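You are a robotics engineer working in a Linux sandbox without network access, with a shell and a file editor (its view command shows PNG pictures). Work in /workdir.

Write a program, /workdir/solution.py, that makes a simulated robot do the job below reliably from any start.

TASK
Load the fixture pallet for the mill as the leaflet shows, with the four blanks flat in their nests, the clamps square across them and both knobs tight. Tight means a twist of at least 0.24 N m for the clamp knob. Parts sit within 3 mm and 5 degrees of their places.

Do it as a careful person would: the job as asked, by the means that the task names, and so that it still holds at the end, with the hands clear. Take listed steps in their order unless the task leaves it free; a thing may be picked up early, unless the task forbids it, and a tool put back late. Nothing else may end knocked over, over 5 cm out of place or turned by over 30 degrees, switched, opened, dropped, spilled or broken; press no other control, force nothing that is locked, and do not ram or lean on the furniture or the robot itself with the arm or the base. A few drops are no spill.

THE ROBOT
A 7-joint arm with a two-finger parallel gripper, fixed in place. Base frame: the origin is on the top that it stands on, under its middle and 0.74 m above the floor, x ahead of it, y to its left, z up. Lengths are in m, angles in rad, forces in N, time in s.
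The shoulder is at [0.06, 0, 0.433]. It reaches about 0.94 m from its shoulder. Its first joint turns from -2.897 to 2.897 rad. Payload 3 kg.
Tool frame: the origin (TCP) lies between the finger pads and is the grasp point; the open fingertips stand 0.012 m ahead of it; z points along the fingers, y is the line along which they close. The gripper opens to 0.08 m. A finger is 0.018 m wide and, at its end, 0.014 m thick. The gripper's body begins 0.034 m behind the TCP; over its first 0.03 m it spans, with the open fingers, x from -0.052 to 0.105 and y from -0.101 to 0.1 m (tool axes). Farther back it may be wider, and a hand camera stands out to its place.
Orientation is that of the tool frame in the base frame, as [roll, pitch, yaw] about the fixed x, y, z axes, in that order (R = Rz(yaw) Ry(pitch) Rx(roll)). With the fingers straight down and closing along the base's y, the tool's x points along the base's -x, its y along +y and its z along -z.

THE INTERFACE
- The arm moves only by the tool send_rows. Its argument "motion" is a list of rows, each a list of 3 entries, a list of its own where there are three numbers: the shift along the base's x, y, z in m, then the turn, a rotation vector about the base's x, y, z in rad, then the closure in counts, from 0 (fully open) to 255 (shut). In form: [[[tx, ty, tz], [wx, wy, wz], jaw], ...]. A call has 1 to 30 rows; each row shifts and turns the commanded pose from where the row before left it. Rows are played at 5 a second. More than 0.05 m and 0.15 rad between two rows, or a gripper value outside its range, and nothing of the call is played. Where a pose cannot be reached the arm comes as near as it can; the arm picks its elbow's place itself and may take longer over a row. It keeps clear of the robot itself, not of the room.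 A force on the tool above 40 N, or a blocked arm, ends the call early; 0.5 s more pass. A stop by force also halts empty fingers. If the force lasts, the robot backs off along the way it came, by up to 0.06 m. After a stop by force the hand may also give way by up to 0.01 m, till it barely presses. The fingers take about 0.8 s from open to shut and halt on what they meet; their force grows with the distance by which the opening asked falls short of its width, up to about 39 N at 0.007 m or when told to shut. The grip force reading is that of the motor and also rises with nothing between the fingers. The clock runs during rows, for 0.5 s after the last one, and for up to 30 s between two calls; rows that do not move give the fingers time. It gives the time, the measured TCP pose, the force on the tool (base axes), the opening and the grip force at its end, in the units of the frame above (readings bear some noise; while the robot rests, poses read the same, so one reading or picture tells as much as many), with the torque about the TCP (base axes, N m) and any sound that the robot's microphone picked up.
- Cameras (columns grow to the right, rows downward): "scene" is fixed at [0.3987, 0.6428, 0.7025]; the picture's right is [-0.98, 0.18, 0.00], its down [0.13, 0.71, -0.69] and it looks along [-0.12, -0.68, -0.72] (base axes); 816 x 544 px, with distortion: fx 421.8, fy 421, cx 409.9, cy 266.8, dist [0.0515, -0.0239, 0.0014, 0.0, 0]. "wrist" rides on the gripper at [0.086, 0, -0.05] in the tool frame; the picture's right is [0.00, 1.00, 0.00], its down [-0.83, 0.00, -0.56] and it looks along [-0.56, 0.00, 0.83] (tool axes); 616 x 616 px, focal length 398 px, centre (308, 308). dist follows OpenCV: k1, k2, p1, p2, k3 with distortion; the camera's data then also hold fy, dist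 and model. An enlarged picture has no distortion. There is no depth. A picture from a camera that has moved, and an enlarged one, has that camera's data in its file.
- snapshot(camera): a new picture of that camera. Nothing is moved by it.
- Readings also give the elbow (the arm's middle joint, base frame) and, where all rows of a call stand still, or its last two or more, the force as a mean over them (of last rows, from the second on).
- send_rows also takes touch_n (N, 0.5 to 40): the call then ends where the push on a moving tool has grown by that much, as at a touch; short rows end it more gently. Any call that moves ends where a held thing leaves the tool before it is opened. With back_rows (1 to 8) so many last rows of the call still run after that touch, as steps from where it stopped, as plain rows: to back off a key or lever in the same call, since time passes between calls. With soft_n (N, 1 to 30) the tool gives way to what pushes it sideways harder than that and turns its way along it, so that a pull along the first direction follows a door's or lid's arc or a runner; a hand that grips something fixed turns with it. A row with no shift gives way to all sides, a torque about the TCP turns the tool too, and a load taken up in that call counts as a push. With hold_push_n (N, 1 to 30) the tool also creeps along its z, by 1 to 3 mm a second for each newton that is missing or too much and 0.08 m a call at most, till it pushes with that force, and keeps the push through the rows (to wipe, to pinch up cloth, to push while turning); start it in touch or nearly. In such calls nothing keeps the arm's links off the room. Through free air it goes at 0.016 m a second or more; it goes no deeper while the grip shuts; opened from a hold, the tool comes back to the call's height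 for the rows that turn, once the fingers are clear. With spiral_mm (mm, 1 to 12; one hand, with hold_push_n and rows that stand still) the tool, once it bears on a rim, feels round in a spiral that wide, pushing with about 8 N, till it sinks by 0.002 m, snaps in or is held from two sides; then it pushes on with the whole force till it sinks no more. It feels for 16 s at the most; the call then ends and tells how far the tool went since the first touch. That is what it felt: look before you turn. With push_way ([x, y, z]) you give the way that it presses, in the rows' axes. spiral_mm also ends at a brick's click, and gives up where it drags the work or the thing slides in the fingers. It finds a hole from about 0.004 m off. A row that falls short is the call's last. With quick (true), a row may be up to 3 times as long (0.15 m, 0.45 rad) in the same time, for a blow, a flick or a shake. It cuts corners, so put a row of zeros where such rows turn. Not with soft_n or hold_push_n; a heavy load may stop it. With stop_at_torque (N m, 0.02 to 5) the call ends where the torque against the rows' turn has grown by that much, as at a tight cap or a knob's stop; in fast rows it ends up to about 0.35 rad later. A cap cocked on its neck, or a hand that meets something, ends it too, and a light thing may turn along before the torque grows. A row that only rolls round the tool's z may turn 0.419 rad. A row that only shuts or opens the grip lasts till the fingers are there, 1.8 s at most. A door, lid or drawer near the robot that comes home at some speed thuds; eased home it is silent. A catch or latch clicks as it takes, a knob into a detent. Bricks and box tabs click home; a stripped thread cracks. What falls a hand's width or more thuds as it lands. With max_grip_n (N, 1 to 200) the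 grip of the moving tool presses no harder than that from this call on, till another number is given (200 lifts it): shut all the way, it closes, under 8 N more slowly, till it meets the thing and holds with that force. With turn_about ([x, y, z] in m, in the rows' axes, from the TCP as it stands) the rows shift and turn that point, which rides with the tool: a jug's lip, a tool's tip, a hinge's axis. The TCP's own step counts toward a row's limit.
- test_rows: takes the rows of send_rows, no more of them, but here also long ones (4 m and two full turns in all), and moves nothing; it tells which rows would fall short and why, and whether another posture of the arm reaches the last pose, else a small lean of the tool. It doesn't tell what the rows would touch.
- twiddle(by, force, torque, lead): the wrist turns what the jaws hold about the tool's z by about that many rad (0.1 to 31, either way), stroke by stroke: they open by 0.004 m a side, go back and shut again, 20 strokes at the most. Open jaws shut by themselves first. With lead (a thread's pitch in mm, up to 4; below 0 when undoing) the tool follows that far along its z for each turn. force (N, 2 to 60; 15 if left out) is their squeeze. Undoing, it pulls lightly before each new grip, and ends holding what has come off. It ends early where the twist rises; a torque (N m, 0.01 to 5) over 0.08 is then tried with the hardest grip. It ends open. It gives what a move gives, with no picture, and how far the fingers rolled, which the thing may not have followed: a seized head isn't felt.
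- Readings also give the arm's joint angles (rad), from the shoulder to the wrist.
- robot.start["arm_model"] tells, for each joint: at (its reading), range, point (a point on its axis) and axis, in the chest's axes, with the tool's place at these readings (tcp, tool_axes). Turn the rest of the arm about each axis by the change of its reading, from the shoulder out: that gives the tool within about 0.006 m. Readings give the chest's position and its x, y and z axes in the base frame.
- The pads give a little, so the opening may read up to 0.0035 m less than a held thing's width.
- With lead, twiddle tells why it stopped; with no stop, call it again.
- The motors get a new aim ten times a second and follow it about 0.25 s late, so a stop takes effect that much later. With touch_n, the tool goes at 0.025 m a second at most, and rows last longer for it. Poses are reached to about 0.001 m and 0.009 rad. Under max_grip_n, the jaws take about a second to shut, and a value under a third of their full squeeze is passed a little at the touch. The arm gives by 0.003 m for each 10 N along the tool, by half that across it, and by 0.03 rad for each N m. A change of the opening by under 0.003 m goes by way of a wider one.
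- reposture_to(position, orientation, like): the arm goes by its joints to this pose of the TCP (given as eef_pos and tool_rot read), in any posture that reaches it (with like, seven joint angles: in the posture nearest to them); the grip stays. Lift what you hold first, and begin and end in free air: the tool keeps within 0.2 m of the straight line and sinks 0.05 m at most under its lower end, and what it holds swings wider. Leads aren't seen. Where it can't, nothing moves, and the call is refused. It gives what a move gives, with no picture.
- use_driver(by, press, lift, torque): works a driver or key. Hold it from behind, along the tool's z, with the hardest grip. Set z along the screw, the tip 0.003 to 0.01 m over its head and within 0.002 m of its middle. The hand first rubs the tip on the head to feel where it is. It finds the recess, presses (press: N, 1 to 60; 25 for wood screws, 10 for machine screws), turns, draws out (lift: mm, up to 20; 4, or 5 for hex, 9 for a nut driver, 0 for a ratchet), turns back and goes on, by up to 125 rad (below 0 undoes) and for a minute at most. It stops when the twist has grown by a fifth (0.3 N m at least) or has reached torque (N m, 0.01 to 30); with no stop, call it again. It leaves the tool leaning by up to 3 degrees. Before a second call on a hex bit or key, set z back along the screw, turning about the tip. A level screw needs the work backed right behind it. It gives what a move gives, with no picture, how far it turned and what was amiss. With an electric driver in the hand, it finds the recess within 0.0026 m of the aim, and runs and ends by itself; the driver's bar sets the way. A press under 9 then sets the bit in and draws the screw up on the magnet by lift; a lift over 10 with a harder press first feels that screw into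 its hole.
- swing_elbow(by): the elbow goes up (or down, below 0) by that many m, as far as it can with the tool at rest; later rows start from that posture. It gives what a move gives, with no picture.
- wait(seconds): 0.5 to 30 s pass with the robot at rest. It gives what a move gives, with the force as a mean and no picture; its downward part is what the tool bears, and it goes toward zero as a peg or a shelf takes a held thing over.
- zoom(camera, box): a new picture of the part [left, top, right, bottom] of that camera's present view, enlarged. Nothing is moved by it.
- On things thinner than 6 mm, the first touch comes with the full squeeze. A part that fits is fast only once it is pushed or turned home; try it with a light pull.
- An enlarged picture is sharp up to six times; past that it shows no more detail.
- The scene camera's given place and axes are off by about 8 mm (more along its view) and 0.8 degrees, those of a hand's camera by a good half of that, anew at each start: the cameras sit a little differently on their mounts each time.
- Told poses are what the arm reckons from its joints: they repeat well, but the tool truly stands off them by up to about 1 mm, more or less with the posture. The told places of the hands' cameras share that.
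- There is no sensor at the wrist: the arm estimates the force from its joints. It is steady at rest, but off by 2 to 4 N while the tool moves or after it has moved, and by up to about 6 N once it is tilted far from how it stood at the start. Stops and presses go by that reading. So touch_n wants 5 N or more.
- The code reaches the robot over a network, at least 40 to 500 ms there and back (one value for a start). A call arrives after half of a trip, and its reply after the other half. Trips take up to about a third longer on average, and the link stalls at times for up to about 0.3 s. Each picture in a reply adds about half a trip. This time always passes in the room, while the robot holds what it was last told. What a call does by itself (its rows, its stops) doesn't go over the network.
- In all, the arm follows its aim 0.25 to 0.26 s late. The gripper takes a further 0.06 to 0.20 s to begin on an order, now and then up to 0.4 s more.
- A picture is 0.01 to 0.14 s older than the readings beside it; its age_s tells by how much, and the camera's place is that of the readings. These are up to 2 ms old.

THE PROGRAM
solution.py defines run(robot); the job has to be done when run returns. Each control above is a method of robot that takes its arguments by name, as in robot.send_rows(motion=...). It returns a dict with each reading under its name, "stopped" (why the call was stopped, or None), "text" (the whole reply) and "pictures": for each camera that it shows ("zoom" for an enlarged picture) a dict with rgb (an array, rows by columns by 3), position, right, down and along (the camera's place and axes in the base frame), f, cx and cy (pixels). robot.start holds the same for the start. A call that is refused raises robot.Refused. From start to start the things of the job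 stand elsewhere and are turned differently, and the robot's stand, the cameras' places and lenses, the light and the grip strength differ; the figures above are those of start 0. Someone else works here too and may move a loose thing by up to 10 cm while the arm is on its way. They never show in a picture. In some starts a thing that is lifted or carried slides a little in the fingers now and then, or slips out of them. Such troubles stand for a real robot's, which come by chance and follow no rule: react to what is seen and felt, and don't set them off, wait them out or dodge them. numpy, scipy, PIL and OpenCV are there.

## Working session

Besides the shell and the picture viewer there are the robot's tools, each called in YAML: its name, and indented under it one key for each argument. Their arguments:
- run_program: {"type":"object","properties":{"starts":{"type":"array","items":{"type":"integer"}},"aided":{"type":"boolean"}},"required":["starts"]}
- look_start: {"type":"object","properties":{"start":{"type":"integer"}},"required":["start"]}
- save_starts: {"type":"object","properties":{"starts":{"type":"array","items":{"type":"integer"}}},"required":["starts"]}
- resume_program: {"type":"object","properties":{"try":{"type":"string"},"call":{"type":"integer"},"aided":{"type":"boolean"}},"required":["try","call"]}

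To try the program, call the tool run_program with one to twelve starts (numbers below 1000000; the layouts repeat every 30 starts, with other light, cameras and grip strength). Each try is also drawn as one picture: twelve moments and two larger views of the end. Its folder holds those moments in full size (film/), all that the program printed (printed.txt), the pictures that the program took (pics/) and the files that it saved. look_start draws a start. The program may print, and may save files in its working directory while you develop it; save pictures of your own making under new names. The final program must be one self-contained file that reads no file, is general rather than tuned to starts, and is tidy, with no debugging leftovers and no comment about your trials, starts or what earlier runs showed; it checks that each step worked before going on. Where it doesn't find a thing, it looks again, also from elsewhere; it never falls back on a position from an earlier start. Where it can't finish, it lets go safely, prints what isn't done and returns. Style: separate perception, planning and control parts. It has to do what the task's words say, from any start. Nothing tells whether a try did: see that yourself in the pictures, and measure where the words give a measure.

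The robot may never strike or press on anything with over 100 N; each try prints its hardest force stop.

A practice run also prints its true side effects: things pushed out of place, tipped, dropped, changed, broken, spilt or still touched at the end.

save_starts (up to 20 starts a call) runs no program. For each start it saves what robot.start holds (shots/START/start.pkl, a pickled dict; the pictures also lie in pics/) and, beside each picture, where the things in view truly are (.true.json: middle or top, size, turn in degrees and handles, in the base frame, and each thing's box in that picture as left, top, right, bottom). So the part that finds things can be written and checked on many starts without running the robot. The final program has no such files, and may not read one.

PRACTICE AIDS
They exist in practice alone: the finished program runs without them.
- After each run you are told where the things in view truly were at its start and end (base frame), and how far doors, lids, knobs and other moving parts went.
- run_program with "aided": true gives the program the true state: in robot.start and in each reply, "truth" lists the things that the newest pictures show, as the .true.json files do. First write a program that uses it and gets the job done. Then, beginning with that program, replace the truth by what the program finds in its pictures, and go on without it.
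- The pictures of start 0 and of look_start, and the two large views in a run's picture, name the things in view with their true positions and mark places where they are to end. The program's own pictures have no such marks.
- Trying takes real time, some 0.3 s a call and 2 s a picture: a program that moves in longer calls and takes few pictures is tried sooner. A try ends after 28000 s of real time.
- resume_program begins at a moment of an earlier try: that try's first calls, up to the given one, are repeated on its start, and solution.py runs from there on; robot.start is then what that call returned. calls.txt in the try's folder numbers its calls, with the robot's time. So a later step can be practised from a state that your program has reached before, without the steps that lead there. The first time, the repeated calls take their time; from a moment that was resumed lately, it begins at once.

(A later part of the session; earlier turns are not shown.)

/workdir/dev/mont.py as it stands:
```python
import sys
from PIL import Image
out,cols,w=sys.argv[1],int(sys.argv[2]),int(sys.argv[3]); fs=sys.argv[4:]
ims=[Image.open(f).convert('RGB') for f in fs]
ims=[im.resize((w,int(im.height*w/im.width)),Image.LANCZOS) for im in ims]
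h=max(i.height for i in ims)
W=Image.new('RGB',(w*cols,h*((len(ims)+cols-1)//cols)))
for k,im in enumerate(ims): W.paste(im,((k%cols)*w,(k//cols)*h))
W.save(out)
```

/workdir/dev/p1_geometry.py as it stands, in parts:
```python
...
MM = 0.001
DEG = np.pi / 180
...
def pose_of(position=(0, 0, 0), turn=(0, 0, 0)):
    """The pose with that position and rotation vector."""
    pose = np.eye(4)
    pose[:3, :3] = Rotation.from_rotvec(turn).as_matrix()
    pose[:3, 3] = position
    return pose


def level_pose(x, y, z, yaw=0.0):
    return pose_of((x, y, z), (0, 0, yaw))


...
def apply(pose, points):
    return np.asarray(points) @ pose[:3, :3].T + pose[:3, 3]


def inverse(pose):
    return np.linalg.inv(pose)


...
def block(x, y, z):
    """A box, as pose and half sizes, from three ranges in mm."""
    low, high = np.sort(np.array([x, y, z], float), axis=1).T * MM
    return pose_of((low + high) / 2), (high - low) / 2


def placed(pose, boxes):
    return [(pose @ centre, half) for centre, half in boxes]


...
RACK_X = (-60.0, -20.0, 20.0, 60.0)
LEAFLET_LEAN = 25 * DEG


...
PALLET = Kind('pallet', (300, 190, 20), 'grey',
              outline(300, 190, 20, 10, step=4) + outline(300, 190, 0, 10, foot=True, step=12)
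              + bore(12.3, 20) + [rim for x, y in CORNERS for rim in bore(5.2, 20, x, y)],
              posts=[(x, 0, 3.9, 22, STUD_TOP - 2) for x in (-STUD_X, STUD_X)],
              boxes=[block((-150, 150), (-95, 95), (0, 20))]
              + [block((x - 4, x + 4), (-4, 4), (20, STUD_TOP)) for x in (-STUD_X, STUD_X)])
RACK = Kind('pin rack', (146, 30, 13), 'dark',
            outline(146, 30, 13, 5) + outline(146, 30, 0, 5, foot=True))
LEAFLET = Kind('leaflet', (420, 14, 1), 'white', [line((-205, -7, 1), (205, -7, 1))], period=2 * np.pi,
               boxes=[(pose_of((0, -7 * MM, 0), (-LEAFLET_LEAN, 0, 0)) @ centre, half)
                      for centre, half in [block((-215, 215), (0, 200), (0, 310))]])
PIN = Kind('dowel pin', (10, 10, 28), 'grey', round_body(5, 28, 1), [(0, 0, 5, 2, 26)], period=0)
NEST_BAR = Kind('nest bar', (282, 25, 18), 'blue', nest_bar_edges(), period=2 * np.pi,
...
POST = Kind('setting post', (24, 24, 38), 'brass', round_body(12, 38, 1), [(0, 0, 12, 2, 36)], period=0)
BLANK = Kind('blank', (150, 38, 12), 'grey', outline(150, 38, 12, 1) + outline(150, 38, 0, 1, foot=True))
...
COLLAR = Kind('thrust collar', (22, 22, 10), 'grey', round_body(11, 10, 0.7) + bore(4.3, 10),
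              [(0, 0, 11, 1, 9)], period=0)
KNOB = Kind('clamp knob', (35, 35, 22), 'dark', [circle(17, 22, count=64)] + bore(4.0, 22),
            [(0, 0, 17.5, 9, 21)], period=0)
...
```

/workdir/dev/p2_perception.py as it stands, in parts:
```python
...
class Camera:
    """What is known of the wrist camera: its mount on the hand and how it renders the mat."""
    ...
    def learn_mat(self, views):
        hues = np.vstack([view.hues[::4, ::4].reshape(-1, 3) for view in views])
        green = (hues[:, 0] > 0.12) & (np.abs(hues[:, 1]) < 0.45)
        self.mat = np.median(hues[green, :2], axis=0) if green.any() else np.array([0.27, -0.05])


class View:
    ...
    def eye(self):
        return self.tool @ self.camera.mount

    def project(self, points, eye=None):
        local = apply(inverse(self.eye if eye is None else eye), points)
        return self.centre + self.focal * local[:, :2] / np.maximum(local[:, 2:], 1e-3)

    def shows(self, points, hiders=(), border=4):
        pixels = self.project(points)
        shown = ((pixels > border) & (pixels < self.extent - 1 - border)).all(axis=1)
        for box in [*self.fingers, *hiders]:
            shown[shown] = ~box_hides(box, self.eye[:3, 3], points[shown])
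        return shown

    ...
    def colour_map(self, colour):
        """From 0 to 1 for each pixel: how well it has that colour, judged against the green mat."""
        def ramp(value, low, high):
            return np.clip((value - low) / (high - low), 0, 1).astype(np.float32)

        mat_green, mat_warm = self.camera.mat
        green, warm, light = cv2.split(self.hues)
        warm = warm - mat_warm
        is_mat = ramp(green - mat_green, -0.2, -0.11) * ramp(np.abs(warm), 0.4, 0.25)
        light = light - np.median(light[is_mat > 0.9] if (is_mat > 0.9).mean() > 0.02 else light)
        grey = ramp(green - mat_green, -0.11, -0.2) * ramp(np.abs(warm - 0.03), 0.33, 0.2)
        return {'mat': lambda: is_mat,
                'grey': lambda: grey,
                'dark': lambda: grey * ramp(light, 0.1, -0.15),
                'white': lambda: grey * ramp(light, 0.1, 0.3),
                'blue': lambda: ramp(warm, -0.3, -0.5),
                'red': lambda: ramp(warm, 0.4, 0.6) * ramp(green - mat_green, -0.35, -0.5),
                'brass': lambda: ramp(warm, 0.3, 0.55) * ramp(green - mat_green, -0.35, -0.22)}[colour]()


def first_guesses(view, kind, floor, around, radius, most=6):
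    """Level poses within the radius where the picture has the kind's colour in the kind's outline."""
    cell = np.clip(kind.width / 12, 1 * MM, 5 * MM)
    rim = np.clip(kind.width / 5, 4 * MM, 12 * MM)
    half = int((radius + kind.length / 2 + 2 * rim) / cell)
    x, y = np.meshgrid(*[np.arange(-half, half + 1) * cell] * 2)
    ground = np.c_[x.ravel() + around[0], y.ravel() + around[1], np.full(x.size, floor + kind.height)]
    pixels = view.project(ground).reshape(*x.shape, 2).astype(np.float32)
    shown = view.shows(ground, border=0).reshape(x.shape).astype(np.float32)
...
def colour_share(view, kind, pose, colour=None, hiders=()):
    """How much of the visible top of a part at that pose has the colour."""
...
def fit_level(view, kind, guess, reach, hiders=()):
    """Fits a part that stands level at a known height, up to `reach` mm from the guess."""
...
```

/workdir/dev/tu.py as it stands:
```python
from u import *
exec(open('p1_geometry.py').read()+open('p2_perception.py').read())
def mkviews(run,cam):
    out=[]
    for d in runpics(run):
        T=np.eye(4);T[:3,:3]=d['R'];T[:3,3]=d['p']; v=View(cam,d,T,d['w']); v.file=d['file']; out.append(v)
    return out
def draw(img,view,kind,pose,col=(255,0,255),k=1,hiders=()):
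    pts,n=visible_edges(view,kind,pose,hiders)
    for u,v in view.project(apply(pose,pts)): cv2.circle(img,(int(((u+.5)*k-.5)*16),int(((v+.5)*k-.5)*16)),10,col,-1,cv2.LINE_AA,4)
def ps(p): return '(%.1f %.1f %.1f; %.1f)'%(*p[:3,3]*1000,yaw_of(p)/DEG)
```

```bash
cd /workdir/dev; python3 - <<'E'
import re
s=open('p1_geometry.py').read()
a=s.index("LEAFLET = Kind"); b=s.index("PIN = Kind")
s=s[:a]+s[b:]
s=s.replace("LEAFLET_LEAN = 25 * DEG\n","LEAFLET_WIDTH, LEAFLET_LEAN = 0.42, 30 * DEG\nRACK_FLOOR, TRAY_FLOOR = 5 * MM, 12 * MM\n")
open('p1_geometry.py','w').write(s)
s=open('p2_perception.py').read()
s=s.replace("green = (hues[:, 0] > 0.12) & (np.abs(hues[:, 1]) < 0.45)","green = (hues[:, 0] > 0.07) & (np.abs(hues[:, 1]) < 0.35)").replace("np.array([0.27, -0.05])","np.array([0.15, 0.0])")
a=s.index("        mat_green, mat_warm = self"); b=s.index("def first_guesses")
s=s[:a]+'''        green, warm, light = cv2.split(self.hues)
        green, warm = green - self.camera.mat[0], warm - self.camera.mat[1]
        mat = ramp(green, -0.12, -0.07) * ramp(np.abs(warm), 0.3, 0.18)
        light = light - np.median(light[mat > 0.9] if (mat > 0.9).mean() > 0.02 else light)
        grey = ramp(green, -0.07, -0.12) * ramp(np.abs(warm - 0.03), 0.24, 0.14)
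        return {'mat': lambda: mat,
                'grey': lambda: grey,
                'dark': lambda: grey * ramp(light, 0.05, -0.15),
                'white': lambda: grey * ramp(light, 0.1, 0.25),
                'blue': lambda: ramp(warm, -0.25, -0.45),
                'red': lambda: ramp(warm, 0.35, 0.55) * ramp(green, -0.28, -0.4),
                'brass': lambda: ramp(warm, 0.1, 0.22) * ramp(green, -0.3, -0.2)}[colour]()


'''+s[b:]
s+='''def find_leaflet(views, pallet):
    """The standing leaflet as a box: its foot is a straight white edge on the mat near the pallet."""
    bearings, ranges = np.arange(0, 360, 1.0) * DEG, np.arange(0.1, 0.38, 2 * MM)
    ground = np.stack([np.outer(np.cos(bearings), ranges), np.outer(np.sin(bearings), ranges),
                       np.zeros((len(bearings), len(ranges)))], axis=2) + pallet[:3, 3]
    foot = []
    for view in views:
        pixels = view.project(ground.reshape(-1, 3)).reshape(len(bearings), -1, 2).astype(np.float32)
        shown = view.shows(ground.reshape(-1, 3)).reshape(len(bearings), -1)
        mat, white = (shown & (cv2.remap(view.colour_map(colour), pixels, None, cv2.INTER_LINEAR) > 0.5)
                      for colour in ('mat', 'white'))
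        step = mat[:, :-14] & mat[:, 4:-10] & white[:, 9:-5] & white[:, 11:-3] & white[:, 14:]
        foot += [ground[row, step[row].argmax() + 8, :2] for row in np.flatnonzero(step.any(axis=1))]
    foot = np.array(foot).reshape(-1, 2)
    best, yaw = foot[:0], 0.0
    for angle in np.arange(0, 360, 1.0) * DEG:
        depth = (foot - pallet[:2, 3]) @ (-np.sin(angle), np.cos(angle))
        for level in np.arange(0.1, 0.32, 3 * MM):
            near = np.abs(depth - level) < 4 * MM
            if near.sum() > len(best):
                best, yaw = foot[near], angle
    if len(best) < 25:
        return []
    frame = level_pose(*best.mean(axis=0), 0, yaw)
    along = (best - frame[:2, 3]) @ frame[:2, 0]
    unseen = max(0.0, LEAFLET_WIDTH - np.ptp(along)) + 3 * MM
    sheet = block(((along.min() - unseen) / MM, (along.max() + unseen) / MM), (-3, 150), (0, 305))
    return placed(frame @ pose_of(turn=(-LEAFLET_LEAN, 0, 0)), [sheet])


'''
open('p2_perception.py','w').write(s)
E
cat > t1.py <<'E'
from tu import *
import time
for s in [2,3,8,13]:
    cam=Camera(); V=mkviews(f'../runs/006_start{s}',cam); cam.learn_mat(V)
    v=V[0] if s==2 else [w for w in V if w.tool[1,3]>0.1][0]
    for kind,fl in [(PALLET,0),(RACK,0),(POST,0),(BLANK,0.012),(COLLAR,0),(KNOB,0)]:
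        G=first_guesses(v,kind,fl,v.eye[:2,3],0.5,8)
        F=[fit_level(v,kind,g,10) for g in G]
        if kind is PALLET: pal=F[0].pose
        print(kind.name,' '.join('%d,%d s%.2f c%.2f|'%(*f.pose[:2,3]*1000,f.support,colour_share(v,kind,f.pose)) for f in F if f.support>.3))
    L=find_leaflet(V,pal); c,h=L[0]; print('leaflet',apply(inverse(pal)@c,[[-h[0],-h[1],-h[2]],[h[0],-h[1],-h[2]]]).round(3).tolist())
E
python3 t1.py
```

```text
pallet 502,-316 s0.79 c1.00|
pin rack 586,-140 s0.62 c0.82| 196,-741 s0.39 c0.64| -156,-309 s0.43 c0.99|
setting post 481,-186 s0.73 c0.83| 687,-214 s0.30 c1.00|
blank 785,-427 s0.57 c1.00| 578,-142 s0.62 c0.88| 304,-574 s0.45 c1.00| 365,-522 s0.38 c0.86| 428,-391 s0.32 c1.00| 574,-240 s0.35 c1.00|
thrust collar 389,-133 s0.69 c1.00| 451,-132 s0.68 c1.00|
clamp knob 123,-337 s0.59 c0.94| 153,-442 s0.66 c0.94| 606,-159 s0.30 c0.86|
leaflet [[0.222, -0.183, 0.002], [-0.219, -0.188, 0.002]]
pallet 566,131 s0.72 c1.00|
pin rack 493,306 s0.55 c0.88| 785,355 s0.39 c0.47| 749,395 s0.31 c0.37| 679,-54 s0.36 c0.42|
setting post 431,201 s0.87 c1.00|
blank 782,350 s0.60 c1.00| 739,397 s0.51 c1.00| 824,303 s0.49 c1.00| 696,445 s0.65 c1.00| 489,298 s0.46 c0.89| 94,146 s0.31 c0.98|
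thrust collar 364,185 s0.61 c1.00| 337,241 s0.61 c1.00|
clamp knob 426,-236 s0.43 c1.00| 258,-105 s0.49 c1.00| 550,323 s0.41 c0.71| 432,290 s0.42 c0.80|
leaflet [[0.246, -0.149, 0.001], [-0.193, -0.203, 0.001]]
pallet 579,127 s0.51 c1.00|
pin rack 448,287 s0.57 c0.90| 52,204 s0.48 c0.98| 761,387 s0.34 c0.37|
setting post 447,208 s0.87 c1.00| 686,522 s0.32 c0.90| 628,455 s0.30 c0.76|
blank 712,423 s0.52 c1.00| 759,382 s0.53 c1.00| 807,341 s0.54 c1.00| 664,464 s0.61 c1.00| 448,280 s0.47 c0.89| 855,132 s0.36 c0.90| 112,143 s0.34 c0.99|
thrust collar 414,158 s0.76 c1.00| 388,194 s0.69 c0.99|
clamp knob 360,-99 s0.71 c0.95| 376,-176 s0.72 c1.00| 409,241 s0.55 c0.87| 485,333 s0.48 c0.73|
leaflet [[0.285, -0.19, 0.002], [-0.151, -0.11, 0.002]]
pallet 576,136 s0.81 c1.00|
pin rack 532,343 s0.51 c0.90| 777,342 s0.31 c0.48| 729,387 s0.40 c0.44|
setting post 408,235 s0.89 c1.00| 744,-38 s0.39 c0.41| 801,168 s0.30 c1.00|
blank 771,333 s0.56 c1.00| 863,245 s0.63 c1.00| 724,377 s0.60 c1.00| 817,289 s0.62 c1.00| 531,336 s0.45 c0.88| 108,149 s0.30 c0.88|
thrust collar 398,183 s0.81 c0.99| 333,189 s0.81 c0.94| 592,-206 s0.31 c0.74| 477,337 s0.53 c0.92|
clamp knob 319,-133 s0.66 c0.99| 438,-187 s0.66 c1.00| 589,352 s0.41 c0.88| 550,344 s0.37 c0.85| 473,326 s0.42 c0.81|
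leaflet [[0.124, -0.198, 0.001], [-0.314, -0.197, 0.001]]
```

```bash
cd /workdir; python3 dev/mont.py m0.png 2 616 $(ls runs/006_start8/pics/*wrist.png | tail -3 | head -2)
```

```text
(no output)
```

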